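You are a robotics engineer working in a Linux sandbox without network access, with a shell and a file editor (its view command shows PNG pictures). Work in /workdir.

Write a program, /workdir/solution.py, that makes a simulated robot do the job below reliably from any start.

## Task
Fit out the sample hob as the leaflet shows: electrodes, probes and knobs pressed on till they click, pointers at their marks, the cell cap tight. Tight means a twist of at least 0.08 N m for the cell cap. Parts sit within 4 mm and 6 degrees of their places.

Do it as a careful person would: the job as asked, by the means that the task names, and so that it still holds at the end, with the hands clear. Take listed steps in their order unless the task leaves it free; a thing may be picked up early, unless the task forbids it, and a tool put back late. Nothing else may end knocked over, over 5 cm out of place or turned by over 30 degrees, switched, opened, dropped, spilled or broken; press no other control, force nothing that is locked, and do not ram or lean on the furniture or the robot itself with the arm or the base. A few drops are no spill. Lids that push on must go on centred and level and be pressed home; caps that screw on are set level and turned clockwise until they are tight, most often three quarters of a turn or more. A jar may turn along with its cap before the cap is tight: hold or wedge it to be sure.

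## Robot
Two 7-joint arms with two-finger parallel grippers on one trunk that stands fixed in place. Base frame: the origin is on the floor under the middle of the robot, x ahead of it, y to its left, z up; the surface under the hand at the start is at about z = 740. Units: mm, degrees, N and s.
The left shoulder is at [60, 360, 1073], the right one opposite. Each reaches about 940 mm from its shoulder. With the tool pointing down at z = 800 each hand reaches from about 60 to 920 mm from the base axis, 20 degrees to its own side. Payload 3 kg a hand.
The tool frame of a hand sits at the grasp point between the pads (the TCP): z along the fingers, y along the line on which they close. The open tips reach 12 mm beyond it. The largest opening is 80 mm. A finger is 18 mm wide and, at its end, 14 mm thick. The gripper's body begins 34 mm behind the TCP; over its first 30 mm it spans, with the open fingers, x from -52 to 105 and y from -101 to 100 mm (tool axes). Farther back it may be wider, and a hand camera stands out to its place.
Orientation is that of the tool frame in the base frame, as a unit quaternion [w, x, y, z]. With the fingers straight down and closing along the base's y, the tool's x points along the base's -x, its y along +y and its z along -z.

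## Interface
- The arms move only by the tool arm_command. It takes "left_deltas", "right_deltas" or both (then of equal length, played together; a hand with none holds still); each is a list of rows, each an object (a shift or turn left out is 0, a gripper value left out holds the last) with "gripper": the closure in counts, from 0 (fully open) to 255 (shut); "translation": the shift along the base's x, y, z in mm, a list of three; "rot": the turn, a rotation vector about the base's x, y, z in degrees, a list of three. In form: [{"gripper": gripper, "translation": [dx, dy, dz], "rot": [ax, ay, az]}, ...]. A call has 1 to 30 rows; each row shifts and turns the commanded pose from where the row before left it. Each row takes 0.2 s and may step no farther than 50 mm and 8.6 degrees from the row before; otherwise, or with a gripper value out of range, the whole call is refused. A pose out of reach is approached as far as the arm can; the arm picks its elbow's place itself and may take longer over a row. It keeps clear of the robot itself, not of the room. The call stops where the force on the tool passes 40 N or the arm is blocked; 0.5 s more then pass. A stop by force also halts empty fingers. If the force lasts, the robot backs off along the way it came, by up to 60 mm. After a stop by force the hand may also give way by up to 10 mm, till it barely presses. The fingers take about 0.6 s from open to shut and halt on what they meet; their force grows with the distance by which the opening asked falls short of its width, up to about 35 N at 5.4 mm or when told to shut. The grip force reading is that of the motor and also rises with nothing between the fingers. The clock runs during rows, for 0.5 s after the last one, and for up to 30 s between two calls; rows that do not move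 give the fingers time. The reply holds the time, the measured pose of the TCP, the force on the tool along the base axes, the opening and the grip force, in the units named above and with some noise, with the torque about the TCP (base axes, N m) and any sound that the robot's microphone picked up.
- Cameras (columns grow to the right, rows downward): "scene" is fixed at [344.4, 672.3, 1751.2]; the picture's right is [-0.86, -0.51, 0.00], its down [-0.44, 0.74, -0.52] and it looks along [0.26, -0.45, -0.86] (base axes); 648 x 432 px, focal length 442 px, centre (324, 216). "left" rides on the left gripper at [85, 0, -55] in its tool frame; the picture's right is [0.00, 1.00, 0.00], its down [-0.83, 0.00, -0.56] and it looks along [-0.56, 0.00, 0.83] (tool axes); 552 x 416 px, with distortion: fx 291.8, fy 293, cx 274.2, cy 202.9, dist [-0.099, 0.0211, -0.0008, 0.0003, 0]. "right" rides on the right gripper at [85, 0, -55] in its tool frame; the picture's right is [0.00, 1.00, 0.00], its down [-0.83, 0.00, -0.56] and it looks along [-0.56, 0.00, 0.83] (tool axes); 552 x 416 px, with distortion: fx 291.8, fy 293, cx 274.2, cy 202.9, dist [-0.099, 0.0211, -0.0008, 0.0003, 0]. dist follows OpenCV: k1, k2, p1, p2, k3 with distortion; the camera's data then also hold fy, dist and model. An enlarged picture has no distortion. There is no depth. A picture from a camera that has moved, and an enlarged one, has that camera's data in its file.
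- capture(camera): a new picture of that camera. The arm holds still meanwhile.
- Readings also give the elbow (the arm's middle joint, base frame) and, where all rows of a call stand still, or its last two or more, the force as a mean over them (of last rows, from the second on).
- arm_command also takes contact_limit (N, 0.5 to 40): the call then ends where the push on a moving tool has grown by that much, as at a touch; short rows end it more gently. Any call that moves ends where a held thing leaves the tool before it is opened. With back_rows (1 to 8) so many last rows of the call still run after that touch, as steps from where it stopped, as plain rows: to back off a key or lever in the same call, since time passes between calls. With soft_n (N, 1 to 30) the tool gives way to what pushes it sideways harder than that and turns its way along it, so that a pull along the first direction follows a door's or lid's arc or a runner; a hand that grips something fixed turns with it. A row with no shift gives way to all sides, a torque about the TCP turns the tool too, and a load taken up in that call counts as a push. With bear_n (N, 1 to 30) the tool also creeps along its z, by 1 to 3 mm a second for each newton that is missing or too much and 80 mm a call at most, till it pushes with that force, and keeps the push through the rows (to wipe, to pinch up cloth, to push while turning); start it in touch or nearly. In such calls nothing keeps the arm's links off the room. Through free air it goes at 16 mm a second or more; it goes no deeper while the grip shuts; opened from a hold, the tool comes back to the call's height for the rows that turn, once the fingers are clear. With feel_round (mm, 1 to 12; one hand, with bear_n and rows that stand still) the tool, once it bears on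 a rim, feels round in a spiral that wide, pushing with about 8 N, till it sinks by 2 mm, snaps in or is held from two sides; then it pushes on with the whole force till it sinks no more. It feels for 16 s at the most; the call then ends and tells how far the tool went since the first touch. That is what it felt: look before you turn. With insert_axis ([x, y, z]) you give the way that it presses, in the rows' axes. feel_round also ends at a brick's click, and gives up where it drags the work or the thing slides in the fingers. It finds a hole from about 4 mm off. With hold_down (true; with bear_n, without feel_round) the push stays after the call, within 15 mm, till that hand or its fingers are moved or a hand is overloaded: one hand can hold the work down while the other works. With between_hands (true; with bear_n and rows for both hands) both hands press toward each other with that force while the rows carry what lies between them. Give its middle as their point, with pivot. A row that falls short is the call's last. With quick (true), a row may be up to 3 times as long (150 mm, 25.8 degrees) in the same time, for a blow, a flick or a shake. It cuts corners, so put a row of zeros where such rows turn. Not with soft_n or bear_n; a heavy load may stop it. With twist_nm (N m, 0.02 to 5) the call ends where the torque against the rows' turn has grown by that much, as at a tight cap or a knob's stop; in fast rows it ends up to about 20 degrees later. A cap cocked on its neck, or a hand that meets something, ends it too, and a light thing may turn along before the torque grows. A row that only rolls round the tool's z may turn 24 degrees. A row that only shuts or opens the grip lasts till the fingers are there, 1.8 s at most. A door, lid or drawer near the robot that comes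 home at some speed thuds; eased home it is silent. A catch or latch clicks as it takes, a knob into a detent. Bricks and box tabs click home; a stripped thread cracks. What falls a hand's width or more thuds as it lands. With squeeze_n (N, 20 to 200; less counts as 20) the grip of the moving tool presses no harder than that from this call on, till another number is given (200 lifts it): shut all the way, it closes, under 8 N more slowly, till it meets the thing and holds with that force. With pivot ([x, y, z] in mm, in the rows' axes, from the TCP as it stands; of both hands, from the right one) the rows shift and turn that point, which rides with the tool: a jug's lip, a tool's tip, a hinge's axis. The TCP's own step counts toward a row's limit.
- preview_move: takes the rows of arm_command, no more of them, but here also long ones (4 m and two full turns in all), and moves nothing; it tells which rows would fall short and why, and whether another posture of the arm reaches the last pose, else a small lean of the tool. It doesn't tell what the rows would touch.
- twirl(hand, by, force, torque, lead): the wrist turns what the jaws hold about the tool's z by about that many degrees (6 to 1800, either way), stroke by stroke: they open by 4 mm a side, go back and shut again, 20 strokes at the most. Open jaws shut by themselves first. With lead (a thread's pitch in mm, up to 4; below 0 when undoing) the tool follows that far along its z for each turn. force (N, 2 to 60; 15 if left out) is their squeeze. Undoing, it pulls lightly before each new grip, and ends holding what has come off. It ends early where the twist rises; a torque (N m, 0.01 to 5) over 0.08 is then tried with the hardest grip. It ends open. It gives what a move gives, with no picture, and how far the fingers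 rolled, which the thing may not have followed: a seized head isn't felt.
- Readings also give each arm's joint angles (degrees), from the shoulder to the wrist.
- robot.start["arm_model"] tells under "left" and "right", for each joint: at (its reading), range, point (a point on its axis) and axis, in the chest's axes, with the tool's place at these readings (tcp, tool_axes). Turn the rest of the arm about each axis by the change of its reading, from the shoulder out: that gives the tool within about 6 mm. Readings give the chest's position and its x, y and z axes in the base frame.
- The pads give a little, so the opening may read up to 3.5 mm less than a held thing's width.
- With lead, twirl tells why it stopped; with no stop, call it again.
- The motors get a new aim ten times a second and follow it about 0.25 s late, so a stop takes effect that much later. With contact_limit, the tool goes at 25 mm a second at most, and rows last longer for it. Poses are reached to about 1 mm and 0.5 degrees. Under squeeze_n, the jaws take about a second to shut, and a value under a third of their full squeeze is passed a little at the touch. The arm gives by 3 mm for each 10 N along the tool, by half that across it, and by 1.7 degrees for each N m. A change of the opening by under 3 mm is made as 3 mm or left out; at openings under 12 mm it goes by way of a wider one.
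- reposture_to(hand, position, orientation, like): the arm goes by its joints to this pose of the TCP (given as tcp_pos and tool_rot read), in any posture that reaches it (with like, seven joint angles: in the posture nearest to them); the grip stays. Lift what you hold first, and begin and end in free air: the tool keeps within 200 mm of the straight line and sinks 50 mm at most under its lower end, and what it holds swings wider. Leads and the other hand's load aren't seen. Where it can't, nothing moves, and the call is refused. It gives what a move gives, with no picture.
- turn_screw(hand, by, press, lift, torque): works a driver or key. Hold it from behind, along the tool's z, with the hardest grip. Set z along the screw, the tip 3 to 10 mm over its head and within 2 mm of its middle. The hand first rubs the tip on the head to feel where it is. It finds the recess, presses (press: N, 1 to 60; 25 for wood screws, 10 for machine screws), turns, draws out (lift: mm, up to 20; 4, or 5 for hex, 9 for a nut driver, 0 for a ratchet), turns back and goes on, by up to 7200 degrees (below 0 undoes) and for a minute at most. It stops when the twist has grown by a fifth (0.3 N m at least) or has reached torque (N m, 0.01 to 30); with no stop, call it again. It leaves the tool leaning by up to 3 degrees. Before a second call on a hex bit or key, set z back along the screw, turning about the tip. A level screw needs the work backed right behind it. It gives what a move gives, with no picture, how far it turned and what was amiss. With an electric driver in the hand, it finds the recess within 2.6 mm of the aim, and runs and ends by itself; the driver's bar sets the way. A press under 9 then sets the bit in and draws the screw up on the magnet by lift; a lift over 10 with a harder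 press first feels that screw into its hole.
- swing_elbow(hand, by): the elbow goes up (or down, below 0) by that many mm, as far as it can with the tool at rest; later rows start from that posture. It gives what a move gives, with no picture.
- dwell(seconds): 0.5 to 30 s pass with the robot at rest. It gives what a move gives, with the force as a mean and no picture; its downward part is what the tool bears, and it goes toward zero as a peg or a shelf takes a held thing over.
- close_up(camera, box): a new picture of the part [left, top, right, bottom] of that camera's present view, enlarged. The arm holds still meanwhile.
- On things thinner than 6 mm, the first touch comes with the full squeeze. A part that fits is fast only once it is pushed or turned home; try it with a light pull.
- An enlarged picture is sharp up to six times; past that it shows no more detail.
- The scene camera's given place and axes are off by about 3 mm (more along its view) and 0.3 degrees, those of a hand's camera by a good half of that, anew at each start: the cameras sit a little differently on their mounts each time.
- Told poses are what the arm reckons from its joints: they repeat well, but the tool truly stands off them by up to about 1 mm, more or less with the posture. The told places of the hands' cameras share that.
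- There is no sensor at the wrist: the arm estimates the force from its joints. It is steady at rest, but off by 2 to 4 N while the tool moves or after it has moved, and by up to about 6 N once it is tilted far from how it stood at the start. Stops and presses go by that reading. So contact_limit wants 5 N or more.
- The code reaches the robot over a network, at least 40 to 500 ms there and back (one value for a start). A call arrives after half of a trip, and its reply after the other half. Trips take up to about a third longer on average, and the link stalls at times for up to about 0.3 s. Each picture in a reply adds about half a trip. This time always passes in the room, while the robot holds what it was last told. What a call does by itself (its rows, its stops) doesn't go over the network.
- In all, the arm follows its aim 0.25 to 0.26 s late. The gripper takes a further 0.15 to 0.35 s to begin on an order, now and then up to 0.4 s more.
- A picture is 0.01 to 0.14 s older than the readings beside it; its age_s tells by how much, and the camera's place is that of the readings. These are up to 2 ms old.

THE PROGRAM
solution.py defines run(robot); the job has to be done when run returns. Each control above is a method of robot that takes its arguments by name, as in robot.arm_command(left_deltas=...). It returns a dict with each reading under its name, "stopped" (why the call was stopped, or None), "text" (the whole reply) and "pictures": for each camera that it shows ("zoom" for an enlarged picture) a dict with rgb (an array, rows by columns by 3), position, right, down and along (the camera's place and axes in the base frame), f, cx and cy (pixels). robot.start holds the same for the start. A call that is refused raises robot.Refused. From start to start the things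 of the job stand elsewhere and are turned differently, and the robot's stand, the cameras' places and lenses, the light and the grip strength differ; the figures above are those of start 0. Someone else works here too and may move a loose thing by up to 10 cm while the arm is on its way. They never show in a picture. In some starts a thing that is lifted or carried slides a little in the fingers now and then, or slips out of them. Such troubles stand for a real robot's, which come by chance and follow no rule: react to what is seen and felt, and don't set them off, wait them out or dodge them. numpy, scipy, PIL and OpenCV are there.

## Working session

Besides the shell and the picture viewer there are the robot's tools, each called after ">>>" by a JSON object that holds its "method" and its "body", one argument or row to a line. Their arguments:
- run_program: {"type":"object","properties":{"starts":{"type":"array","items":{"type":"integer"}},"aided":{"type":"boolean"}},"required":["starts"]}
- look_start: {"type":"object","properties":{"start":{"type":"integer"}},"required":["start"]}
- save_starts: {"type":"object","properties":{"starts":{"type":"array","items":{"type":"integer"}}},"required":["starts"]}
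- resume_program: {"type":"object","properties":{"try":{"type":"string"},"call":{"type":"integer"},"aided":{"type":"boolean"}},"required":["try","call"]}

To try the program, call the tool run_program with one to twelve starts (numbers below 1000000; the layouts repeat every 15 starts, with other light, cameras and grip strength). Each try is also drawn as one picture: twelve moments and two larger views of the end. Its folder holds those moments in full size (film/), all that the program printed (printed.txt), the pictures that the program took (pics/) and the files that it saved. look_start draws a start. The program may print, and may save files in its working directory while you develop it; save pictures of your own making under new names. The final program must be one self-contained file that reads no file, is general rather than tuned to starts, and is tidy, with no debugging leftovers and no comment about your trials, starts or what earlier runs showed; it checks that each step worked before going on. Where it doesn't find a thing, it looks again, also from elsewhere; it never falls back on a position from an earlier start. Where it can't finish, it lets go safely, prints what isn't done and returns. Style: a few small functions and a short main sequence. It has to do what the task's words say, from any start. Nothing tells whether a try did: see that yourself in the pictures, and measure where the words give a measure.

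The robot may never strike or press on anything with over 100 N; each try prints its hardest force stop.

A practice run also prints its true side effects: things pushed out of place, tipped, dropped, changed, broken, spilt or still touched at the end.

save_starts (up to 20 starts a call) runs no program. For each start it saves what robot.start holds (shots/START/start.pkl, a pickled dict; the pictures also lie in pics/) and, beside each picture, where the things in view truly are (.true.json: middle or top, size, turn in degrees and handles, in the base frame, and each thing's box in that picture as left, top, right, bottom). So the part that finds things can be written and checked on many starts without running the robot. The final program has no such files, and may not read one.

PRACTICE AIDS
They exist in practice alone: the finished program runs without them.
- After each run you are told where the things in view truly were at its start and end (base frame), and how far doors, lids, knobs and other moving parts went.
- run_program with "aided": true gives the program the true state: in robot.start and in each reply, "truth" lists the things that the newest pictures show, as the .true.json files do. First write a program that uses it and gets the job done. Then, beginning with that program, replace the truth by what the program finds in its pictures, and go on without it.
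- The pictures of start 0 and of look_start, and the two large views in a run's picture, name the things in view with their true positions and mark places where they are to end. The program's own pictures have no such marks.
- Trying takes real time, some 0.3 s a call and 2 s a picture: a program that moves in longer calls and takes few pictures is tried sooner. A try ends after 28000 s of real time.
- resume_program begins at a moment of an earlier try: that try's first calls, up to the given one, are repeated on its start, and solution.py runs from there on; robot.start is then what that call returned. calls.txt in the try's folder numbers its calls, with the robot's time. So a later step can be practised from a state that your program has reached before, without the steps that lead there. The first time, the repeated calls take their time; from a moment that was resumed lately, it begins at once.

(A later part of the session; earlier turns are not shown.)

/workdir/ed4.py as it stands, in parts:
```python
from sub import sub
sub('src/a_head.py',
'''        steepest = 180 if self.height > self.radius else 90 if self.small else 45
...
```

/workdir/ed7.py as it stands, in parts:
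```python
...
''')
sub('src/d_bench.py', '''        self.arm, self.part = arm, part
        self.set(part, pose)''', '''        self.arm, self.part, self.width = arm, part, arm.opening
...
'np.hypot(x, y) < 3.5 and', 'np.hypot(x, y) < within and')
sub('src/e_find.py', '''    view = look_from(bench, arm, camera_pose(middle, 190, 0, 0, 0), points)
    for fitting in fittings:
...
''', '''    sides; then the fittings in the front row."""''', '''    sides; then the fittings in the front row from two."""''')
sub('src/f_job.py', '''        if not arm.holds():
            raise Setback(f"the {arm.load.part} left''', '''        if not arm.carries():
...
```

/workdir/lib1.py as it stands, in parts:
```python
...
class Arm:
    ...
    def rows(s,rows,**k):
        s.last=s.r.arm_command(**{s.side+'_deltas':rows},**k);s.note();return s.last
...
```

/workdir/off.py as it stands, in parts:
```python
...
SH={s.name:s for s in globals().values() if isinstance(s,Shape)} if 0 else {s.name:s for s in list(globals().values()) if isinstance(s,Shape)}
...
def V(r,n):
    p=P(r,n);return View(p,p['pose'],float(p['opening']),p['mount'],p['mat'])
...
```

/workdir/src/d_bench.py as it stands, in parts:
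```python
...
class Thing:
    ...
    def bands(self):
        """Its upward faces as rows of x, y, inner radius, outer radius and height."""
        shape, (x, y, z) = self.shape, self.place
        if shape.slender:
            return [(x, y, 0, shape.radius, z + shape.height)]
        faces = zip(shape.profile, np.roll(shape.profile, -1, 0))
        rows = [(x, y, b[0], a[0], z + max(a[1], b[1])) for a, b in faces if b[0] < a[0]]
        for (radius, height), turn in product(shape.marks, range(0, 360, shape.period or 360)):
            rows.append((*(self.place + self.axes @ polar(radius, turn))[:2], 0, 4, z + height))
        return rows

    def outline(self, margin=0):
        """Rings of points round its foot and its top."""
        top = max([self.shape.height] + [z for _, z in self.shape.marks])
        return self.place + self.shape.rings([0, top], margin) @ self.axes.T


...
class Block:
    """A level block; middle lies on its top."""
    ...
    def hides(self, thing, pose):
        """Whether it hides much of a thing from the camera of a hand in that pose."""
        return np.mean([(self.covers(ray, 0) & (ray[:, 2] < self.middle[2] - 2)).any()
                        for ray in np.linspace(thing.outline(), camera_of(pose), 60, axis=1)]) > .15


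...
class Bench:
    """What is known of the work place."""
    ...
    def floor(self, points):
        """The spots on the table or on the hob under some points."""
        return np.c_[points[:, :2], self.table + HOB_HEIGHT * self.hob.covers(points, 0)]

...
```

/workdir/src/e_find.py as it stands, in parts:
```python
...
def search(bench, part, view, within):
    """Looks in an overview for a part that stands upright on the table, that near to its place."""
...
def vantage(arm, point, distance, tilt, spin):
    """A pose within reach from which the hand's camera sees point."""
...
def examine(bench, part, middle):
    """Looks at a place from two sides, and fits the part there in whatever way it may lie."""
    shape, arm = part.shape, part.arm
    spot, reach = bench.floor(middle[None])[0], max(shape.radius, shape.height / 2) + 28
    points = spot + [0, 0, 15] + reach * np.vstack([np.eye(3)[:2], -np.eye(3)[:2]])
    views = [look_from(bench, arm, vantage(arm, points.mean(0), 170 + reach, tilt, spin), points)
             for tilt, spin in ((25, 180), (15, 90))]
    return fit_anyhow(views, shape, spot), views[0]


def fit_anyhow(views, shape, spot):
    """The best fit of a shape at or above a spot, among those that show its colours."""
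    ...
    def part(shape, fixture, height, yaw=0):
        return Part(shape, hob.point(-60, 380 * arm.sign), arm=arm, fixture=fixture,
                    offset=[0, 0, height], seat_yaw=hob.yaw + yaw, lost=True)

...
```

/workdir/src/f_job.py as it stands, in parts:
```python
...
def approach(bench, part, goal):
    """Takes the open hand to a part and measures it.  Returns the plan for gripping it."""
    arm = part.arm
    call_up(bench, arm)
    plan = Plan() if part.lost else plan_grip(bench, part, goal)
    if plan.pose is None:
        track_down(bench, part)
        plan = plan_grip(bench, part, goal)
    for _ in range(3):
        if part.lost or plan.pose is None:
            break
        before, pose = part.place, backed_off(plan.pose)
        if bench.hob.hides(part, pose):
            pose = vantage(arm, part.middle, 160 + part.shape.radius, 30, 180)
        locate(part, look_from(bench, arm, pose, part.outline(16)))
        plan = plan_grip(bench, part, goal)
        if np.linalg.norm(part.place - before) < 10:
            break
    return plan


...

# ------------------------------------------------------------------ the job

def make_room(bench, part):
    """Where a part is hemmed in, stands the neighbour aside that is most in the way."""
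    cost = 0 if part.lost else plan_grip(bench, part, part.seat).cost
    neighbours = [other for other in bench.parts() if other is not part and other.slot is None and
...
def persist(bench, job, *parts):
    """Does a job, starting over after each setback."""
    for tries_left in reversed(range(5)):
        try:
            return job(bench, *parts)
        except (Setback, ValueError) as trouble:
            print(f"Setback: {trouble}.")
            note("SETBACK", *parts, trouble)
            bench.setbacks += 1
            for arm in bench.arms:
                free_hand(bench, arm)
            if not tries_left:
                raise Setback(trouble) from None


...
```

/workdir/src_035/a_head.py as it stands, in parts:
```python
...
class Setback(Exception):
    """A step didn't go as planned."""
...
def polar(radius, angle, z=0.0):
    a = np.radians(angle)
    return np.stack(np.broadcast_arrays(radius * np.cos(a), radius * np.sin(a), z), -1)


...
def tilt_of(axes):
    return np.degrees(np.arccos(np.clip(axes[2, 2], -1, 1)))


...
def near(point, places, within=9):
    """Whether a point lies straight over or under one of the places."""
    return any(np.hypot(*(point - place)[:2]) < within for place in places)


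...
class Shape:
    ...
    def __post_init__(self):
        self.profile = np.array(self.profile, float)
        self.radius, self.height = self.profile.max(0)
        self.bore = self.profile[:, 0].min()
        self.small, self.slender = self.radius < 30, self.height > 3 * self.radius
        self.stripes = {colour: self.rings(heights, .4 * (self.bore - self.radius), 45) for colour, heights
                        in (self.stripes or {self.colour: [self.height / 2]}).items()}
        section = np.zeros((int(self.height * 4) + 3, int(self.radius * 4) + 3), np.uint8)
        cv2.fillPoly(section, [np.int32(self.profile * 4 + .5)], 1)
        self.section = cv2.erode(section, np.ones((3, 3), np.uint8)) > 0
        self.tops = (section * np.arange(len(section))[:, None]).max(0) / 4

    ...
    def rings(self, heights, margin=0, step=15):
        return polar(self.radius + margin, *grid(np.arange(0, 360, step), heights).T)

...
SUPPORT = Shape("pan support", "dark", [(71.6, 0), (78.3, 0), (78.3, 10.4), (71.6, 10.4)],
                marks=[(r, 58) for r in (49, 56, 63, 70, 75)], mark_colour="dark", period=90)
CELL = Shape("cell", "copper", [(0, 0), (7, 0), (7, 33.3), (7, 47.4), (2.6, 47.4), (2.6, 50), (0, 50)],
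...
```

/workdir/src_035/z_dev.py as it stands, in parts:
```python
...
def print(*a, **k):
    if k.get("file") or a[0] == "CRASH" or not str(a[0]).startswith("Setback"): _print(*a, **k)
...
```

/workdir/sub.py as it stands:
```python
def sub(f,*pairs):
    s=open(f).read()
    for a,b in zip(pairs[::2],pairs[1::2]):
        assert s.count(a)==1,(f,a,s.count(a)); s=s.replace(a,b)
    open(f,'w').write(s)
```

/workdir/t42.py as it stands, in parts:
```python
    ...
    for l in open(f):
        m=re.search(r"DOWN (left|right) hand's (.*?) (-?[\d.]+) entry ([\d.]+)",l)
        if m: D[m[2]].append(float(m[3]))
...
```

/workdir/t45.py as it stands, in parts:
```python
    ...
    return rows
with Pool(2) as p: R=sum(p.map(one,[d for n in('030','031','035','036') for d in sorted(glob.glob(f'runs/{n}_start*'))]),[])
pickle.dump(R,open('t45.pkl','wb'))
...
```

```bash
cd /workdir; sq() { sed -E "s/(left|right) hand's //g; s/  +/ /g; s/\[ /[/g; s/ \]/]/g; s/^[0-9]+s //" | cut -c1-120; }; for s in 101 104 107; do grep -B1 -A3 "met something" runs/036_start$s/log.txt | sq; done; grep -A8 "support stopped" runs/036_start101/log.txt | sq | head -12
```

```text
c105 p22 PLAN drip pan [625.1 -248.6 740.] 3.25 [625.1 -317.2 757. 180. 0. 0.] 19 right
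c107 p22 SETBACK drip pan the fingers met something above the drip pan
c119 p25 EXAM drip pan [625.1 -248.6 747.2] [633.8 -261.4 740.4] 4.42 0.0
c125 p28 EXAM drip pan [652. -284.6 746.8] [654.9 -286.1 739.2] 0.1 0.76
c127 p29 LOC drip pan [0.3 -0.8 -0.] 0.76
c133 p29 PLAN drip pan [649.3 433.8 740.] 3.0 [615. 493.2 757. -150. 0. 0.] 19 left
c135 p29 SETBACK drip pan the fingers met something above the drip pan
c147 p32 EXAM drip pan [649.3 433.8 747.2] [635.3 421.4 741.] 1.97 0.0
c153 p35 EXAM drip pan [595. 421.8 747.] [595.1 419.9 739.9] 0.11 0.74
c155 p36 LOC drip pan [0.4 -0.2 0.] 0.81
c115 p25 PLAN drip pan [648.9 -247. 740.] 3.25 [648.9 -315.6 757. 180. 0. 0.] 19 right
c117 p25 SETBACK drip pan the fingers met something above the drip pan
c129 p28 EXAM drip pan [648.9 -247. 747.2] [633.5 -252.6 774.9] 27.34 0.27
c135 p31 EXAM drip pan [619. -253. 747.2] [619.2 -252.5 740.] 0.11 0.75
c137 p32 LOC drip pan [0.2 -0.1 0.] 0.77
c256 p62 SETBACK pan support stopped in row 3 (left hand): the held thing left the tool; the commanded pose is now the m
c257 p62 FELL pan support [824.6 429.4 855.2]
c268 p65 EXAM pan support [824.6 429.4 744.8] [812. 428.9 790.3] 42.97 0.39
c268 p65 SETBACK pan support can't see how the pan support is turned
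c280 p68 EXAM pan support [814.7 431.2 794.1] [806.2 417.2 743.4] 2.36 0.48
c280 p68 PLAN pan support [806.2 417.2 743.4] 0.65 [772.5 462. 797.9 -51.9 0.4 -2.3] 26 left
c284 p69 HELD pan support [-4.1 0.6 2.2] [-1.1 2.1 0.] 0.74 open 5.3 36.1
c287 p70 HELD pan support [0.1 -0.2 0.9] [0.7 0.5 -0.] 0.73 open 5.3 36.0
c289 p70 DOWN pan support 1.19 entry 45.0 [-0.1 0.3 1.2 -0.1 0.2 0.1] [0.7 0.4 -1.]
--
c302 p73 SETBACK pan support stopped in row 4 (right hand): the held thing left the tool; the commanded pose is now the 
c306 p73 FELL pan support [820.1 -191.3 860.2]
```

```bash
cd /workdir; cat > ed8.py <<'E'
from sub import sub
sub('src/a_head.py', '''                marks=[(r, 58) for r in (49, 56, 63, 70, 75)], mark_colour="dark", period=90)''',
'''                marks=[(r, 54) for r in (49, 56, 63, 69)] + [(75, z) for z in (22, 32, 42, 58)],
                mark_colour="dark", period=90)''',
'''        self.bore = self.profile[:, 0].min()
''', '''        self.bore, self.top = self.profile[:, 0].min(), max([self.height] + [z for _, z in self.marks])
''')
sub('src/d_bench.py', '''        for (radius, height), turn in product(shape.marks, range(0, 360, shape.period or 360)):
            rows.append((*(self.place + self.axes @ polar(radius, turn))[:2], 0, 4, z + height))''',
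'''        for radius, turn in product(dict(shape.marks), range(0, 360, shape.period or 360)):
            rows.append((*(self.place + self.axes @ polar(radius, turn))[:2], 0, 4, z + shape.top))''',
'''        top = max([self.shape.height] + [z for _, z in self.shape.marks])
        return self.place + self.shape.rings([0, top], margin) @ self.axes.T''',
'''        return self.place + self.shape.rings([0, self.shape.top], margin) @ self.axes.T''')
sub('src/f_job.py', '''        if bench.hob.hides(part, pose):
            pose = vantage(arm, part.middle, 160 + part.shape.radius, 30, 180)
''', '''        if bench.hob.hides(part, pose) or bench.setbacks > 1:
            pose = vantage(arm, part.middle, 160 + part.shape.radius, 30, 90 if bench.setbacks == 3 else 180)
''', '''    for tries_left in reversed(range(5)):
        try:''', '''    for bench.setbacks in range(TRIES):
        try:''', '''            bench.setbacks += 1
''', '', '''            if not tries_left:
                raise Setback(trouble) from None
''', '''    raise Setback("too many setbacks")
''', '''# ------------------------------------------------------------------ the job
''', '''# ------------------------------------------------------------------ the job

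TRIES = 6

''')
E
python ed8.py; cat > t46.py <<'E'
from off import *
import re
from multiprocessing import Pool
jobs=[]
for n in('030','031','035','036'):
  for d in sorted(glob.glob(f'runs/{n}_start*')):
    for l in open(d+'/log.txt'):
        m=re.search(r"p(\d+) EXAM \w+ hand's (.*?) \[(.*?)\] \[(.*?)\] ([\d.]+) ([\d.]+)",l)
        if m and .2<float(m[6])<.66: jobs.append((d[5:],int(m[1]),m[2],np.array(m[3].split(),float),np.array(m[4].split(),float),float(m[5]),float(m[6])))
hob=Block(np.array([775,100,798.]),0,(125,215));B=Bench([],hob)
def one(j):
    r,n,name,mid,pl,t,q=j;sh=SH[name];vs=[V(r,n-1),V(r,n)]
    f=fit_anyhow(vs,sh,B.floor(mid[None])[0]);m=Thing(sh,f.place,f.axes).middle
    g=fit_anyhow(vs,sh,B.floor(m[None])[0])
    return f"{r[:3]}/{r[9:]} p{n} {name[-7:]} {np.hypot(*(m-mid)[:2]):.0f} {f.place.round()} t{tilt_of(f.axes):.0f} q{f.quality:.2f} -> {(g.place-f.place).round()} t{tilt_of(g.axes):.0f} q{g.quality:.2f}".replace('. ',' ').replace('.]',']')
print(len(jobs))
with Pool(2) as p: print(re.sub(' +',' ','\n'.join(p.map(one,jobs,1))))
E
time python t46.py
```

```text
67
030/64 p59 support 0 [810 223 799] t0 q0.65 -> [ 0 -0 -0] t0 q0.65
030/65 p82 knob 1 [685 25 805] t0 q0.69 -> [-0 -0 0] t0 q0.69
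030/66 p57 support 0 [810 222 800] t0 q0.64 -> [ 0 0 -0] t0 q0.63
030/66 p81 knob 14 [ 749 -128 768] t52 q0.21 -> [13 30 -1] t133 q0.22
030/66 p83 knob 11 [876 -99 771] t86 q0.37 -> [-14 -26 28] t9 q0.00
030/66 p85 knob 23 [710 -91 763] t128 q0.29 -> [-11 -20 34] t6 q0.00
030/67 p57 support 1 [812 223 800] t1 q0.47 -> [-0 -0 0] t1 q0.49
030/67 p60 support 0 [812 223 801] t2 q0.47 -> [-0 0 0] t2 q0.47
030/67 p65 support 1 [812 223 801] t1 q0.52 -> [0 0 0] t1 q0.51
030/67 p68 support 0 [812 223 801] t1 q0.52 -> [-0 -0 -0] t1 q0.52
030/67 p73 support 1 [811 223 801] t1 q0.60 -> [-0 -0 -0] t1 q0.61
030/68 p38 rip pan 15 [636 464 778] t29 q0.23 -> [ -5 12 -39] t0 q0.74
030/69 p60 support 0 [811 223 800] t0 q0.57 -> [-0 -0 -0] t0 q0.57
030/70 p60 support 1 [810 223 799] t1 q0.55 -> [0 0 0] t1 q0.54
030/71 p23 rip pan 16 [ 638 -265 792] t45 q0.28 -> [-14 -11 -54] t2 q0.29
030/71 p64 support 1 [811 220 800] t0 q0.57 -> [ 0 0 -0] t0 q0.59
030/72 p17 cell 16 [793 224 808] t5 q0.00 -> [-0 1 0] t6 q0.00
030/72 p22 cell 4 [588 100 745] t1 q0.50 -> [ 0 -0 -0] t1 q0.50
030/72 p24 cell 8 [790 -22 804] t1 q0.00 -> [-0 0 -4] t1 q0.00
030/72 p26 cell 5 [587 153 745] t3 q0.00 -> [ 0 -0 -0] t2 q0.00
030/72 p39 cell 13 [790 -21 798] t1 q0.00 -> [ 0 -0 4] t1 q0.00
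030/72 p41 cell 15 [796 224 806] t2 q0.00 -> [ 0 -0 1] t2 q0.00
030/72 p46 cell 8 [587 155 746] t7 q0.00 -> [-1 -4 6] t2 q0.00
030/72 p49 cell 5 [939 316 741] t0 q0.00 -> [ 0 0 -4] t1 q0.00
030/72 p51 cell 14 [934 319 732] t2 q0.00 -> [ 2 -1 9] t2 q0.00
030/72 p56 cell 10 [796 226 805] t3 q0.00 -> [ 1 -2 3] t1 q0.00
030/72 p59 cell 4 [588 100 745] t1 q0.58 -> [-0 0 -0] t1 q0.58
030/72 p72 ectrode 18 [602 185 746] t80 q0.34 -> [-9 10 12] t113 q0.59
030/72 p75 ectrode 1 [592 195 757] t110 q0.57 -> [-0 -0 0] t111 q0.55
030/72 p77 ectrode 1 [700 296 803] t90 q0.65 -> [ 0 0 -0] t90 q0.64
030/72 p82 ectrode 7 [572 198 748] t92 q0.33 -> [15 14 61] t131 q0.31
030/72 p85 ectrode 8 [537 182 744] t82 q0.66 -> [-0 -0 -0] t82 q0.65
030/73 p64 support 1 [810 223 799] t0 q0.62 -> [-0 -0 0] t0 q0.62
030/74 p41 tre cap 0 [627 303 739] t0 q0.74 -> [0 0 0] t0 q0.74
030/74 p45 tre cap 0 [627 303 739] t0 q0.74 -> [ 0 -0 0] t0 q0.75
030/75 p59 support 1 [811 223 799] t1 q0.56 -> [ 0 -0 -0] t0 q0.58
031/76 p60 support 1 [810 222 800] t1 q0.65 -> [-0 0 -0] t1 q0.65
031/77 p78 support 1 [813 224 799] t0 q0.58 -> [ 0 -0 -0] t0 q0.58
031/78 p60 support 1 [811 225 798] t0 q0.60 -> [0 0 0] t0 q0.60
031/79 p62 support 1 [810 222 799] t0 q0.59 -> [-0 -0 -0] t0 q0.59
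031/81 p57 support 0 [810 223 800] t1 q0.63 -> [-0 0 0] t1 q0.64
031/82 p25 e probe 7 [538 54 743] t79 q0.60 -> [ 0 0 -0] t79 q0.58
031/83 p64 support 1 [811 224 799] t0 q0.58 -> [-0 -0 1] t1 q0.56
031/85 p28 e probe 8 [576 53 746] t90 q0.63 -> [0 0 0] t90 q0.63
031/85 p78 support 0 [810 221 800] t1 q0.54 -> [-0 0 0] t1 q0.55
035/88 p58 support 1 [811 223 801] t1 q0.56 -> [-0 0 -0] t1 q0.56
035/89 p56 crown 15 [806 219 806] t7 q0.29 -> [ 4 2 -2] t0 q0.80
035/89 p77 crown 13 [995 132 777] t44 q0.24 -> [-0 -0 1] t44 q0.19
035/89 p89 crown 18 [818 259 809] t19 q0.22 -> [-19 -14 28] t5 q0.23
035/89 p93 crown 16 [994 20 810] t47 q0.34 -> [ 19 5 -50] t14 q0.20
035/91 p61 support 1 [811 223 800] t1 q0.59 -> [ 0 -0 -0] t1 q0.59
035/92 p59 support 1 [811 223 800] t0 q0.64 -> [0 0 0] t0 q0.64
035/95 p31 rip pan 19 [652 432 752] t9 q0.26 -> [ 11 -5 -13] t0 q0.76
035/95 p83 ob seal 5 [662 -94 820] t81 q0.42 -> [-0 12 -1] t81 q0.43
035/98 p57 support 2 [812 222 799] t0 q0.57 -> [-0 0 0] t0 q0.56
035/98 p63 support 1 [811 -23 802] t0 q0.43 -> [ 1 -1 -1] t2 q0.41
035/99 p61 support 0 [811 222 800] t1 q0.63 -> [-0 0 0] t1 q0.62
036/100 p66 support 1 [809 223 799] t0 q0.60 -> [-0 -0 -0] t0 q0.57
036/101 p65 support 11 [812 432 799] t45 q0.39 -> [ -3 -12 -37] t11 q0.47
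036/101 p68 support 15 [805 420 747] t2 q0.51 -> [ 3 -7 -6] t0 q0.85
036/103 p64 support 1 [810 223 800] t0 q0.64 -> [-0 -0 -0] t0 q0.64
036/104 p64 support 0 [809 221 801] t1 q0.64 -> [ 0 -0 -0] t1 q0.64
036/105 p77 support 0 [810 222 800] t0 q0.57 -> [-0 -0 -0] t0 q0.57
036/107 p28 rip pan 15 [ 634 -253 775] t27 q0.27 -> [-12 0 -33] t1 q0.38
036/107 p68 support 1 [812 221 799] t0 q0.56 -> [-0 -0 -0] t0 q0.56
036/110 p30 tre cap 14 [573 -68 741] t1 q0.58 -> [-0 -0 0] t1 q0.57
036/110 p69 support 1 [810 222 800] t0 q0.59 -> [ 0 -0 -0] t0 q0.59
real	7m22.813s
user	13m12.066s
sys	1m3.765s
```

```bash
cd /workdir; cat > ed9.py <<'E'
from sub import sub
sub('src/e_find.py', '''    return fit_anyhow(views, shape, spot), views[0]
''', '''    fits = []
    for _ in range(3):
        fits.append(fit := fit_anyhow(views, shape, spot))
        middle = Thing(shape, fit.place, fit.axes).middle
        if fit.quality < .2 or near(middle, [spot], 7):
            break
        spot = bench.floor(middle[None])[0]
    return max(fits, key=lambda fit: fit.quality), views[0]
''')
sub('src/f_job.py', '''    for bench.setbacks in range(TRIES):
        try:''', '''    for setbacks in range(6):
        bench.setbacks = setbacks
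        try:''', '''
TRIES = 6

''', '')
E
python ed9.py; ./build.sh; sed -n '/^def persist/,$p' src/f_job.py; sed -n '/the job$/,+4p' src/f_job.py; cp -r src src_037
```

```text
1588 solution.py
def persist(bench, job, *parts):
    """Does a job, starting over after each setback."""
    for setbacks in range(6):
        bench.setbacks = setbacks
        try:
            return job(bench, *parts)
        except (Setback, ValueError) as trouble:
            print(f"Setback: {trouble}.")
            note("SETBACK", *parts, trouble)
            for arm in bench.arms:
                free_hand(bench, arm)
    raise Setback("too many setbacks")


def run(robot):
    bench = Bench([Arm(robot, "left"), Arm(robot, "right")])
    with suppress(Setback):
        persist(bench, survey)
        persist(bench, push_into_reach, *bench.parts(CELL_CAP), *bench.parts(CELL))
        for shapes in LEAFLET:
            parts = bench.parts(*shapes)
            for part in sorted(parts, key=lambda part: (part.arm.pose[2] > 970, part.arm.side)):
                persist(bench, screw_on if part.shape is CELL_CAP else fit_part, part)
                part.seated = True
    for arm in bench.arms:
        with suppress(Setback):
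            park(bench, arm)
    undone = [str(part) for part in bench.parts() if not part.seated] if bench.hob else ["everything"]
    print("Not done: " + ", ".join(undone) + "." if undone else "The hob is fitted out.")
# ------------------------------------------------------------------ the job

def make_room(bench, part):
    """Where a part is hemmed in, stands the neighbour aside that is most in the way."""
    cost = 0 if part.lost else plan_grip(bench, part, part.seat).cost
```

>>> {"method": "run_program", "body": {
  "starts": [112,113,114,115,116,117,118,119,120,121,122,123]
}}

```text
start 112: the program ran to its end; ended at 1002 s after 432 calls; force stops 0; side effects: none; picture: runs/037_start112/film.png
truly, at the start (base frame, mm): drip pan middle [615.0, 436.0, 747.0], turned -90.0 degrees; burner crown middle [850.0, 614.0, 753.0], turned -57.0 degrees; flame ring middle [707.0, 597.0, 746.0], turned -91.0 degrees; centre cap middle [608.0, 265.0, 748.0], turned -61.0 degrees; pan support middle [817.0, 440.0, 769.0], turned -89.0 degrees; knob seal middle [562.0, 569.0, 743.0], turned -95.0 degrees; drip pan middle [653.0, -255.0, 747.0], turned -87.0 degrees; burner crown middle [917.0, -399.0, 753.0], turned -64.0 degrees; flame ring middle [700.0, -421.0, 746.0], turned -104.0 degrees; centre cap middle [575.0, -76.0, 748.0], turned -99.0 degrees; pan support middle [835.0, -232.0, 769.0], turned -92.0 degrees; knob seal middle [582.0, -401.0, 743.0], turned -78.0 degrees; igniter cell middle [588.0, 100.0, 769.0], turned -90.0 degrees; burner electrode middle [588.0, 195.0, 767.0], turned -90.0 degrees; flame probe middle [588.0, 150.0, 767.0], turned -90.0 degrees; pointer knob middle [603.0, 325.0, 751.0], turned -79.0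 degrees
truly, at the end (base frame, mm): drip pan middle [809.0, 222.0, 805.0], turned -92.0 degrees; burner crown middle [810.0, 221.0, 816.0], turned -45.0 degrees; flame ring middle [811.0, 221.0, 828.0], turned -136.0 degrees; centre cap middle [810.0, 221.0, 828.0], turned -62.0 degrees; pan support middle [809.0, 222.0, 827.0], turned -90.0 degrees; knob seal middle [684.0, 175.0, 801.0], turned -96.0 degrees; drip pan middle [810.0, -22.0, 805.0], turned -107.0 degrees; burner crown middle [811.0, -21.0, 816.0], turned -64.0 degrees; flame ring middle [811.0, -21.0, 828.0], turned -131.0 degrees; centre cap middle [811.0, -22.0, 828.0], turned -94.0 degrees; pan support middle [810.0, -23.0, 827.0], turned -90.0 degrees; knob seal middle [685.0, 24.0, 801.0], turned -77.0 degrees; igniter cell middle [685.0, 101.0, 797.0], turned -24.0 degrees; burner electrode middle [831.0, 222.0, 822.0], turned -90.0 degrees; flame probe middle [789.0, 222.0, 822.0], turned -99.0 degrees; pointer knob middle [685.0, 175.0, 817.0], turned -91.0 degrees
The hob is fitted out.

start 113: the program ran to its end; ended at 743 s after 358 calls; force stops 0; side effects: none; picture: runs/037_start113/film.png
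truly, at the start (base frame, mm): drip pan middle [638.0, 447.0, 747.0], turned -99.0 degrees; burner crown middle [846.0, 604.0, 753.0], turned -104.0 degrees; flame ring middle [693.0, 596.0, 746.0], turned -98.0 degrees; centre cap middle [566.0, 258.0, 748.0], turned -89.0 degrees; pan support middle [827.0, 435.0, 769.0], turned -91.0 degrees; knob seal middle [573.0, 608.0, 743.0], turned -89.0 degrees; drip pan middle [627.0, -235.0, 747.0], turned -90.0 degrees; burner crown middle [868.0, -407.0, 753.0], turned -112.0 degrees; flame ring middle [690.0, -371.0, 746.0], turned -93.0 degrees; centre cap middle [596.0, -61.0, 748.0], turned -92.0 degrees; pan support middle [918.0, -238.0, 769.0], turned -88.0 degrees; knob seal middle [593.0, -363.0, 743.0], turned -98.0 degrees; igniter cell middle [588.0, 100.0, 769.0], turned -90.0 degrees; burner electrode middle [588.0, 195.0, 767.0], turned -90.0 degrees; flame probe middle [588.0, 150.0, 767.0], turned -90.0 degrees; pointer knob middle [578.0, 329.0, 751.0], turned -105.0 degrees
truly, at the end (base frame, mm): drip pan middle [809.0, 223.0, 805.0], turned -94.0 degrees; burner crown middle [810.0, 222.0, 816.0], turned -105.0 degrees; flame ring middle [810.0, 222.0, 828.0], turned -99.0 degrees; centre cap middle [810.0, 222.0, 828.0], turned -89.0 degrees; pan support middle [810.0, 223.0, 827.0], turned -90.0 degrees; knob seal middle [685.0, 175.0, 801.0], turned -90.0 degrees; drip pan middle [810.0, -22.0, 805.0], turned -108.0 degrees; burner crown middle [811.0, -21.0, 816.0], turned -107.0 degrees; flame ring middle [810.0, -22.0, 828.0], turned -118.0 degrees; centre cap middle [810.0, -21.0, 828.0], turned -98.0 degrees; pan support middle [810.0, -22.0, 827.0], turned -90.0 degrees; knob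 seal middle [685.0, 25.0, 801.0], turned -99.0 degrees; igniter cell middle [686.0, 100.0, 797.0], turned -80.0 degrees; burner electrode middle [831.0, 222.0, 822.0], turned -90.0 degrees; flame probe middle [789.0, 222.0, 822.0], turned -100.0 degrees; pointer knob middle [685.0, 175.0, 817.0], turned -89.0 degrees
The hob is fitted out.

start 114: the program ran to its end; ended at 789 s after 411 calls; force stops 0; side effects: none; picture: runs/037_start114/film.png
truly, at the start (base frame, mm): drip pan middle [621.0, 454.0, 747.0], turned -95.0 degrees; burner crown middle [861.0, 562.0, 753.0], turned -89.0 degrees; flame ring middle [694.0, 610.0, 746.0], turned -84.0 degrees; centre cap middle [568.0, 275.0, 748.0], turned -86.0 degrees; pan support middle [831.0, 424.0, 769.0], turned -90.0 degrees; knob seal middle [578.0, 580.0, 743.0], turned -89.0 degrees; drip pan middle [634.0, -249.0, 747.0], turned -77.0 degrees; burner crown middle [842.0, -409.0, 753.0], turned -64.0 degrees; flame ring middle [701.0, -419.0, 746.0], turned -79.0 degrees; centre cap middle [610.0, -59.0, 748.0], turned -71.0 degrees; pan support middle [861.0, -242.0, 769.0], turned -87.0 degrees; knob seal middle [595.0, -371.0, 743.0], turned -90.0 degrees; igniter cell middle [588.0, 100.0, 769.0], turned -90.0 degrees; burner electrode middle [588.0, 195.0, 767.0], turned -90.0 degrees; flame probe middle [588.0, 150.0, 767.0], turned -90.0 degrees; pointer knob middle [607.0, 332.0, 751.0], turned -87.0 degrees
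truly, at the end (base frame, mm): drip pan middle [810.0, 223.0, 805.0], turned -94.0 degrees; burner crown middle [810.0, 222.0, 816.0], turned -88.0 degrees; flame ring middle [810.0, 223.0, 828.0], turned -84.0 degrees; centre cap middle [810.0, 222.0, 828.0], turned -86.0 degrees; pan support middle [811.0, 223.0, 827.0], turned -90.0 degrees; knob seal middle [684.0, 174.0, 801.0], turned -89.0 degrees; drip pan middle [810.0, -23.0, 805.0], turned -94.0 degrees; burner crown middle [810.0, -22.0, 816.0], turned -59.0 degrees; flame ring middle [809.0, -22.0, 828.0], turned -29.0 degrees; centre cap middle [810.0, -22.0, 828.0], turned -71.0 degrees; pan support middle [809.0, -24.0, 827.0], turned -90.0 degrees; knob seal middle [684.0, 25.0, 801.0], turned -91.0 degrees; igniter cell middle [684.0, 101.0, 797.0], turned -80.0 degrees; burner electrode middle [831.0, 222.0, 822.0], turned -90.0 degrees; flame probe middle [788.0, 222.0, 822.0], turned -100.0 degrees; pointer knob middle [685.0, 175.0, 817.0], turned -90.0 degrees
The hob is fitted out.

start 115: the program ran to its end; ended at 676 s after 373 calls; force stops 1, the hardest at 40 N; side effects: none; picture: runs/037_start115/film.png
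truly, at the start (base frame, mm): drip pan middle [642.0, 450.0, 747.0], turned -87.0 degrees; burner crown middle [854.0, 636.0, 753.0], turned -79.0 degrees; flame ring middle [703.0, 594.0, 746.0], turned -101.0 degrees; centre cap middle [614.0, 261.0, 748.0], turned -87.0 degrees; pan support middle [834.0, 416.0, 769.0], turned -91.0 degrees; knob seal middle [613.0, 571.0, 743.0], turned -87.0 degrees; drip pan middle [678.0, -241.0, 747.0], turned -87.0 degrees; burner crown middle [884.0, -429.0, 753.0], turned -76.0 degrees; flame ring middle [690.0, -384.0, 746.0], turned -97.0 degrees; centre cap middle [561.0, -58.0, 748.0], turned -118.0 degrees; pan support middle [859.0, -239.0, 769.0], turned -80.0 degrees; knob seal middle [587.0, -418.0, 743.0], turned -96.0 degrees; igniter cell middle [588.0, 100.0, 769.0], turned -90.0 degrees; burner electrode middle [588.0, 195.0, 767.0], turned -90.0 degrees; flame probe middle [588.0, 150.0, 767.0], turned -90.0 degrees; pointer knob middle [554.0, 299.0, 751.0], turned -90.0 degrees
truly, at the end (base frame, mm): drip pan middle [810.0, 222.0, 805.0], turned -89.0 degrees; burner crown middle [810.0, 222.0, 816.0], turned -79.0 degrees; flame ring middle [809.0, 222.0, 828.0], turned -103.0 degrees; centre cap middle [810.0, 222.0, 828.0], turned -87.0 degrees; pan support middle [811.0, 222.0, 827.0], turned -89.0 degrees; knob seal middle [685.0, 175.0, 801.0], turned -87.0 degrees; drip pan middle [810.0, -23.0, 805.0], turned -90.0 degrees; burner crown middle [810.0, -21.0, 816.0], turned -76.0 degrees; flame ring middle [810.0, -22.0, 828.0], turned -119.0 degrees; centre cap middle [811.0, -22.0, 828.0], turned -118.0 degrees; pan support middle [809.0, -23.0, 827.0], turned -90.0 degrees; knob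 seal middle [685.0, 26.0, 801.0], turned -96.0 degrees; igniter cell middle [685.0, 100.0, 797.0], turned -80.0 degrees; burner electrode middle [831.0, 222.0, 822.0], turned -90.0 degrees; flame probe middle [789.0, 222.0, 822.0], turned -99.0 degrees; pointer knob middle [685.0, 175.0, 817.0], turned -90.0 degrees
The hob is fitted out.

start 116: the program ran to its end; ended at 795 s after 396 calls; force stops 0; side effects: none; picture: runs/037_start116/film.png
truly, at the start (base frame, mm): drip pan middle [643.0, 436.0, 747.0], turned -90.0 degrees; burner crown middle [821.0, 599.0, 753.0], turned -100.0 degrees; flame ring middle [685.0, 585.0, 746.0], turned -100.0 degrees; centre cap middle [582.0, 271.0, 748.0], turned -82.0 degrees; pan support middle [825.0, 428.0, 769.0], turned -96.0 degrees; knob seal middle [590.0, 590.0, 743.0], turned -110.0 degrees; drip pan middle [625.0, -249.0, 747.0], turned -83.0 degrees; burner crown middle [844.0, -394.0, 753.0], turned -91.0 degrees; flame ring middle [687.0, -404.0, 746.0], turned -93.0 degrees; centre cap middle [553.0, -61.0, 748.0], turned -84.0 degrees; pan support middle [823.0, -227.0, 769.0], turned -85.0 degrees; knob seal middle [585.0, -413.0, 743.0], turned -72.0 degrees; igniter cell middle [588.0, 100.0, 769.0], turned -90.0 degrees; burner electrode middle [588.0, 195.0, 767.0], turned -90.0 degrees; flame probe middle [588.0, 150.0, 767.0], turned -90.0 degrees; pointer knob middle [605.0, 323.0, 751.0], turned -96.0 degrees
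truly, at the end (base frame, mm): drip pan middle [809.0, 222.0, 805.0], turned -93.0 degrees; burner crown middle [810.0, 221.0, 816.0], turned -101.0 degrees; flame ring middle [811.0, 221.0, 828.0], turned -140.0 degrees; centre cap middle [810.0, 221.0, 828.0], turned -82.0 degrees; pan support middle [810.0, 220.0, 827.0], turned -90.0 degrees; knob seal middle [686.0, 175.0, 801.0], turned -112.0 degrees; drip pan middle [809.0, -23.0, 805.0], turned -86.0 degrees; burner crown middle [810.0, -22.0, 816.0], turned -87.0 degrees; flame ring middle [810.0, -23.0, 828.0], turned -118.0 degrees; centre cap middle [811.0, -22.0, 828.0], turned 56.0 degrees; pan support middle [809.0, -24.0, 827.0], turned -90.0 degrees; knob seal middle [685.0, 25.0, 801.0], turned -67.0 degrees; igniter cell middle [685.0, 100.0, 797.0], turned -90.0 degrees; burner electrode middle [831.0, 222.0, 822.0], turned -90.0 degrees; flame probe middle [789.0, 222.0, 822.0], turned -90.0 degrees; pointer knob middle [685.0, 175.0, 817.0], turned -90.0 degrees
The hob is fitted out.

start 117: the program ran to its end; ended at 878 s after 371 calls; force stops 0; side effects: none; picture: runs/037_start117/film.png
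truly, at the start (base frame, mm): drip pan middle [645.0, 430.0, 747.0], turned -90.0 degrees; burner crown middle [868.0, 605.0, 753.0], turned -95.0 degrees; flame ring middle [696.0, 619.0, 746.0], turned -109.0 degrees; centre cap middle [565.0, 259.0, 748.0], turned -75.0 degrees; pan support middle [819.0, 428.0, 769.0], turned -86.0 degrees; knob seal middle [571.0, 559.0, 743.0], turned -84.0 degrees; drip pan middle [645.0, -230.0, 747.0], turned -90.0 degrees; burner crown middle [835.0, -404.0, 753.0], turned -113.0 degrees; flame ring middle [709.0, -376.0, 746.0], turned -102.0 degrees; centre cap middle [604.0, -76.0, 748.0], turned -106.0 degrees; pan support middle [870.0, -230.0, 769.0], turned -79.0 degrees; knob seal middle [580.0, -408.0, 743.0], turned -96.0 degrees; igniter cell middle [588.0, 100.0, 769.0], turned -90.0 degrees; burner electrode middle [588.0, 195.0, 767.0], turned -90.0 degrees; flame probe middle [588.0, 150.0, 767.0], turned -90.0 degrees; pointer knob middle [583.0, 315.0, 751.0], turned -90.0 degrees
truly, at the end (base frame, mm): drip pan middle [810.0, 222.0, 805.0], turned -94.0 degrees; burner crown middle [811.0, 222.0, 816.0], turned -95.0 degrees; flame ring middle [811.0, 223.0, 828.0], turned -159.0 degrees; centre cap middle [810.0, 222.0, 828.0], turned -75.0 degrees; pan support middle [811.0, 222.0, 827.0], turned -90.0 degrees; knob seal middle [685.0, 175.0, 801.0], turned -83.0 degrees; drip pan middle [809.0, -23.0, 805.0], turned -106.0 degrees; burner crown middle [810.0, -21.0, 816.0], turned -108.0 degrees; flame ring middle [810.0, -22.0, 828.0], turned -122.0 degrees; centre cap middle [811.0, -22.0, 828.0], turned -110.0 degrees; pan support middle [810.0, -23.0, 827.0], turned 0.0 degrees; knob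 seal middle [684.0, 24.0, 801.0], turned -96.0 degrees; igniter cell middle [685.0, 100.0, 797.0], turned -80.0 degrees; burner electrode middle [832.0, 222.0, 822.0], turned -90.0 degrees; flame probe middle [789.0, 222.0, 822.0], turned -101.0 degrees; pointer knob middle [685.0, 175.0, 817.0], turned -90.0 degrees
The hob is fitted out.

start 118: the program ran to its end; ended at 739 s after 380 calls; force stops 0; side effects: none; picture: runs/037_start118/film.png
truly, at the start (base frame, mm): drip pan middle [645.0, 430.0, 747.0], turned -90.0 degrees; burner crown middle [871.0, 607.0, 753.0], turned -93.0 degrees; flame ring middle [695.0, 577.0, 746.0], turned -86.0 degrees; centre cap middle [604.0, 261.0, 748.0], turned -91.0 degrees; pan support middle [817.0, 428.0, 769.0], turned -95.0 degrees; knob seal middle [582.0, 565.0, 743.0], turned -71.0 degrees; drip pan middle [677.0, -235.0, 747.0], turned -90.0 degrees; burner crown middle [851.0, -417.0, 753.0], turned -74.0 degrees; flame ring middle [707.0, -381.0, 746.0], turned -84.0 degrees; centre cap middle [587.0, -70.0, 748.0], turned -101.0 degrees; pan support middle [868.0, -240.0, 769.0], turned -87.0 degrees; knob seal middle [563.0, -404.0, 743.0], turned -94.0 degrees; igniter cell middle [588.0, 100.0, 769.0], turned -90.0 degrees; burner electrode middle [588.0, 195.0, 767.0], turned -90.0 degrees; flame probe middle [588.0, 150.0, 767.0], turned -90.0 degrees; pointer knob middle [612.0, 310.0, 751.0], turned -90.0 degrees
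truly, at the end (base frame, mm): drip pan middle [810.0, 222.0, 805.0], turned -93.0 degrees; burner crown middle [810.0, 223.0, 816.0], turned -92.0 degrees; flame ring middle [811.0, 224.0, 828.0], turned -86.0 degrees; centre cap middle [810.0, 221.0, 828.0], turned -91.0 degrees; pan support middle [810.0, 222.0, 827.0], turned -90.0 degrees; knob seal middle [684.0, 175.0, 801.0], turned -68.0 degrees; drip pan middle [810.0, -23.0, 805.0], turned -106.0 degrees; burner crown middle [810.0, -22.0, 816.0], turned -69.0 degrees; flame ring middle [811.0, -23.0, 828.0], turned -104.0 degrees; centre cap middle [810.0, -21.0, 828.0], turned -101.0 degrees; pan support middle [809.0, -23.0, 827.0], turned -90.0 degrees; knob seal middle [685.0, 25.0, 801.0], turned -94.0 degrees; igniter cell middle [685.0, 101.0, 797.0], turned -80.0 degrees; burner electrode middle [832.0, 222.0, 822.0], turned -90.0 degrees; flame probe middle [789.0, 222.0, 822.0], turned -101.0 degrees; pointer knob middle [685.0, 175.0, 817.0], turned -89.0 degrees
The hob is fitted out.

start 119: the program ran to its end; ended at 656 s after 365 calls; force stops 0; side effects: none; picture: runs/037_start119/film.png
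truly, at the start (base frame, mm): drip pan middle [649.0, 434.0, 747.0], turned -90.0 degrees; burner crown middle [867.0, 606.0, 753.0], turned -83.0 degrees; flame ring middle [680.0, 591.0, 746.0], turned -85.0 degrees; centre cap middle [618.0, 274.0, 748.0], turned -81.0 degrees; pan support middle [830.0, 435.0, 769.0], turned -90.0 degrees; knob seal middle [572.0, 548.0, 743.0], turned -87.0 degrees; drip pan middle [643.0, -243.0, 747.0], turned -96.0 degrees; burner crown middle [852.0, -426.0, 753.0], turned -102.0 degrees; flame ring middle [694.0, -419.0, 746.0], turned -85.0 degrees; centre cap middle [584.0, -66.0, 748.0], turned -60.0 degrees; pan support middle [820.0, -219.0, 769.0], turned -88.0 degrees; knob seal middle [584.0, -377.0, 743.0], turned -120.0 degrees; igniter cell middle [588.0, 100.0, 769.0], turned -90.0 degrees; burner electrode middle [588.0, 195.0, 767.0], turned -90.0 degrees; flame probe middle [588.0, 150.0, 767.0], turned -90.0 degrees; pointer knob middle [584.0, 323.0, 751.0], turned -91.0 degrees
truly, at the end (base frame, mm): drip pan middle [810.0, 222.0, 805.0], turned -95.0 degrees; burner crown middle [810.0, 221.0, 816.0], turned -83.0 degrees; flame ring middle [810.0, 222.0, 828.0], turned -86.0 degrees; centre cap middle [810.0, 221.0, 828.0], turned -82.0 degrees; pan support middle [810.0, 221.0, 827.0], turned -90.0 degrees; knob seal middle [686.0, 175.0, 801.0], turned -88.0 degrees; drip pan middle [810.0, -22.0, 805.0], turned -117.0 degrees; burner crown middle [810.0, -21.0, 816.0], turned -97.0 degrees; flame ring middle [809.0, -22.0, 828.0], turned -112.0 degrees; centre cap middle [810.0, -22.0, 828.0], turned -65.0 degrees; pan support middle [811.0, -22.0, 827.0], turned -89.0 degrees; knob seal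 middle [685.0, 25.0, 801.0], turned -114.0 degrees; igniter cell middle [685.0, 99.0, 797.0], turned -80.0 degrees; burner electrode middle [831.0, 222.0, 822.0], turned -90.0 degrees; flame probe middle [788.0, 222.0, 822.0], turned -100.0 degrees; pointer knob middle [685.0, 175.0, 817.0], turned -90.0 degrees
The hob is fitted out.

start 120: the program ran to its end; ended at 938 s after 435 calls; force stops 0; side effects: none; picture: runs/037_start120/film.png
truly, at the start (base frame, mm): drip pan middle [618.0, 442.0, 747.0], turned -95.0 degrees; burner crown middle [826.0, 608.0, 753.0], turned -99.0 degrees; flame ring middle [700.0, 588.0, 746.0], turned -80.0 degrees; centre cap middle [567.0, 276.0, 748.0], turned -73.0 degrees; pan support middle [821.0, 422.0, 769.0], turned -89.0 degrees; knob seal middle [577.0, 565.0, 743.0], turned -80.0 degrees; drip pan middle [619.0, -253.0, 747.0], turned -89.0 degrees; burner crown middle [820.0, -385.0, 753.0], turned -118.0 degrees; flame ring middle [687.0, -418.0, 746.0], turned -102.0 degrees; centre cap middle [583.0, -77.0, 748.0], turned -71.0 degrees; pan support middle [865.0, -225.0, 769.0], turned -86.0 degrees; knob seal middle [589.0, -390.0, 743.0], turned -106.0 degrees; igniter cell middle [588.0, 100.0, 769.0], turned -90.0 degrees; burner electrode middle [588.0, 195.0, 767.0], turned -90.0 degrees; flame probe middle [588.0, 150.0, 767.0], turned -90.0 degrees; pointer knob middle [588.0, 328.0, 751.0], turned -90.0 degrees
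truly, at the end (base frame, mm): drip pan middle [809.0, 223.0, 805.0], turned -98.0 degrees; burner crown middle [810.0, 222.0, 816.0], turned -95.0 degrees; flame ring middle [810.0, 222.0, 828.0], turned -81.0 degrees; centre cap middle [811.0, 222.0, 828.0], turned -75.0 degrees; pan support middle [810.0, 224.0, 827.0], turned -90.0 degrees; knob seal middle [685.0, 175.0, 801.0], turned -80.0 degrees; drip pan middle [810.0, -22.0, 805.0], turned -104.0 degrees; burner crown middle [809.0, -22.0, 816.0], turned -113.0 degrees; flame ring middle [808.0, -22.0, 828.0], turned -122.0 degrees; centre cap middle [810.0, -23.0, 828.0], turned -77.0 degrees; pan support middle [810.0, -23.0, 827.0], turned 180.0 degrees; knob seal middle [684.0, 25.0, 801.0], turned 58.0 degrees; igniter cell middle [685.0, 100.0, 797.0], turned -80.0 degrees; burner electrode middle [832.0, 222.0, 822.0], turned 85.0 degrees; flame probe middle [789.0, 222.0, 822.0], turned -100.0 degrees; pointer knob middle [685.0, 175.0, 817.0], turned -90.0 degrees
The hob is fitted out.

start 121: the program ran to its end; ended at 684 s after 370 calls; force stops 0; side effects: none; picture: runs/037_start121/film.png
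truly, at the start (base frame, mm): drip pan middle [632.0, 446.0, 747.0], turned -93.0 degrees; burner crown middle [844.0, 590.0, 753.0], turned -70.0 degrees; flame ring middle [707.0, 625.0, 746.0], turned -88.0 degrees; centre cap middle [576.0, 262.0, 748.0], turned -59.0 degrees; pan support middle [830.0, 435.0, 769.0], turned -90.0 degrees; knob seal middle [610.0, 593.0, 743.0], turned -99.0 degrees; drip pan middle [679.0, -258.0, 747.0], turned -89.0 degrees; burner crown middle [846.0, -405.0, 753.0], turned -54.0 degrees; flame ring middle [688.0, -402.0, 746.0], turned -81.0 degrees; centre cap middle [568.0, -64.0, 748.0], turned -69.0 degrees; pan support middle [858.0, -228.0, 769.0], turned -100.0 degrees; knob seal middle [593.0, -411.0, 743.0], turned -96.0 degrees; igniter cell middle [588.0, 100.0, 769.0], turned -90.0 degrees; burner electrode middle [588.0, 195.0, 767.0], turned -90.0 degrees; flame probe middle [588.0, 150.0, 767.0], turned -90.0 degrees; pointer knob middle [569.0, 327.0, 751.0], turned -99.0 degrees
truly, at the end (base frame, mm): drip pan middle [810.0, 223.0, 805.0], turned -94.0 degrees; burner crown middle [811.0, 222.0, 816.0], turned -70.0 degrees; flame ring middle [810.0, 223.0, 828.0], turned -88.0 degrees; centre cap middle [810.0, 221.0, 828.0], turned -59.0 degrees; pan support middle [811.0, 222.0, 827.0], turned -90.0 degrees; knob seal middle [685.0, 175.0, 801.0], turned -99.0 degrees; drip pan middle [810.0, -23.0, 805.0], turned -93.0 degrees; burner crown middle [811.0, -22.0, 816.0], turned -49.0 degrees; flame ring middle [811.0, -23.0, 828.0], turned -110.0 degrees; centre cap middle [811.0, -22.0, 828.0], turned -73.0 degrees; pan support middle [810.0, -24.0, 827.0], turned -90.0 degrees; knob seal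 middle [684.0, 25.0, 801.0], turned -97.0 degrees; igniter cell middle [685.0, 99.0, 797.0], turned -80.0 degrees; burner electrode middle [831.0, 222.0, 822.0], turned -90.0 degrees; flame probe middle [788.0, 222.0, 822.0], turned -100.0 degrees; pointer knob middle [685.0, 175.0, 817.0], turned -89.0 degrees
The hob is fitted out.

start 122: the program ran to its end; ended at 744 s after 390 calls; force stops 0; side effects: none; picture: runs/037_start122/film.png
truly, at the start (base frame, mm): drip pan middle [641.0, 436.0, 747.0], turned -86.0 degrees; burner crown middle [865.0, 623.0, 753.0], turned -120.0 degrees; flame ring middle [702.0, 585.0, 746.0], turned -76.0 degrees; centre cap middle [597.0, 275.0, 748.0], turned -122.0 degrees; pan support middle [830.0, 422.0, 769.0], turned -88.0 degrees; knob seal middle [568.0, 552.0, 743.0], turned -82.0 degrees; drip pan middle [648.0, -247.0, 747.0], turned -81.0 degrees; burner crown middle [872.0, -410.0, 753.0], turned -103.0 degrees; flame ring middle [708.0, -410.0, 746.0], turned -92.0 degrees; centre cap middle [561.0, -73.0, 748.0], turned -69.0 degrees; pan support middle [844.0, -233.0, 769.0], turned -96.0 degrees; knob seal middle [597.0, -373.0, 743.0], turned -53.0 degrees; igniter cell middle [588.0, 100.0, 769.0], turned -90.0 degrees; burner electrode middle [588.0, 195.0, 767.0], turned -90.0 degrees; flame probe middle [588.0, 150.0, 767.0], turned -90.0 degrees; pointer knob middle [588.0, 328.0, 751.0], turned -90.0 degrees
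truly, at the end (base frame, mm): drip pan middle [811.0, 221.0, 805.0], turned -86.0 degrees; burner crown middle [810.0, 222.0, 816.0], turned -120.0 degrees; flame ring middle [810.0, 223.0, 828.0], turned -76.0 degrees; centre cap middle [811.0, 222.0, 828.0], turned -122.0 degrees; pan support middle [811.0, 222.0, 827.0], turned -90.0 degrees; knob seal middle [685.0, 176.0, 801.0], turned -81.0 degrees; drip pan middle [810.0, -23.0, 805.0], turned -98.0 degrees; burner crown middle [810.0, -22.0, 816.0], turned -98.0 degrees; flame ring middle [810.0, -22.0, 828.0], turned -116.0 degrees; centre cap middle [811.0, -22.0, 828.0], turned -34.0 degrees; pan support middle [811.0, -23.0, 827.0], turned -90.0 degrees; knob seal middle [684.0, 25.0, 801.0], turned -54.0 degrees; igniter cell middle [685.0, 100.0, 797.0], turned -80.0 degrees; burner electrode middle [832.0, 222.0, 822.0], turned -90.0 degrees; flame probe middle [789.0, 222.0, 822.0], turned -90.0 degrees; pointer knob middle [685.0, 175.0, 817.0], turned -90.0 degrees
The hob is fitted out.

start 123: the program ran to its end; ended at 682 s after 382 calls; force stops 0; side effects: none; picture: runs/037_start123/film.png
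truly, at the start (base frame, mm): drip pan middle [623.0, 443.0, 747.0], turned -100.0 degrees; burner crown middle [902.0, 621.0, 753.0], turned -60.0 degrees; flame ring middle [689.0, 623.0, 746.0], turned -82.0 degrees; centre cap middle [599.0, 277.0, 748.0], turned -100.0 degrees; pan support middle [821.0, 427.0, 769.0], turned -89.0 degrees; knob seal middle [569.0, 588.0, 743.0], turned -78.0 degrees; drip pan middle [624.0, -245.0, 747.0], turned -100.0 degrees; burner crown middle [874.0, -424.0, 753.0], turned -78.0 degrees; flame ring middle [704.0, -410.0, 746.0], turned -109.0 degrees; centre cap middle [602.0, -60.0, 748.0], turned -72.0 degrees; pan support middle [845.0, -232.0, 769.0], turned -91.0 degrees; knob seal middle [587.0, -375.0, 743.0], turned -54.0 degrees; igniter cell middle [588.0, 100.0, 769.0], turned -90.0 degrees; burner electrode middle [588.0, 195.0, 767.0], turned -90.0 degrees; flame probe middle [588.0, 150.0, 767.0], turned -90.0 degrees; pointer knob middle [595.0, 328.0, 751.0], turned -90.0 degrees
truly, at the end (base frame, mm): drip pan middle [811.0, 222.0, 805.0], turned -98.0 degrees; burner crown middle [811.0, 222.0, 816.0], turned -60.0 degrees; flame ring middle [811.0, 223.0, 828.0], turned -82.0 degrees; centre cap middle [810.0, 222.0, 828.0], turned -80.0 degrees; pan support middle [813.0, 223.0, 827.0], turned -90.0 degrees; knob seal middle [685.0, 175.0, 801.0], turned -75.0 degrees; drip pan middle [810.0, -22.0, 805.0], turned -116.0 degrees; burner crown middle [811.0, -22.0, 816.0], turned -73.0 degrees; flame ring middle [810.0, -23.0, 828.0], turned -139.0 degrees; centre cap middle [810.0, -22.0, 828.0], turned -77.0 degrees; pan support middle [810.0, -22.0, 827.0], turned -90.0 degrees; knob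 seal middle [684.0, 25.0, 801.0], turned -55.0 degrees; igniter cell middle [685.0, 100.0, 797.0], turned -80.0 degrees; burner electrode middle [832.0, 222.0, 822.0], turned -90.0 degrees; flame probe middle [789.0, 222.0, 822.0], turned -100.0 degrees; pointer knob middle [685.0, 175.0, 817.0], turned -90.0 degrees
The hob is fitted out.
```

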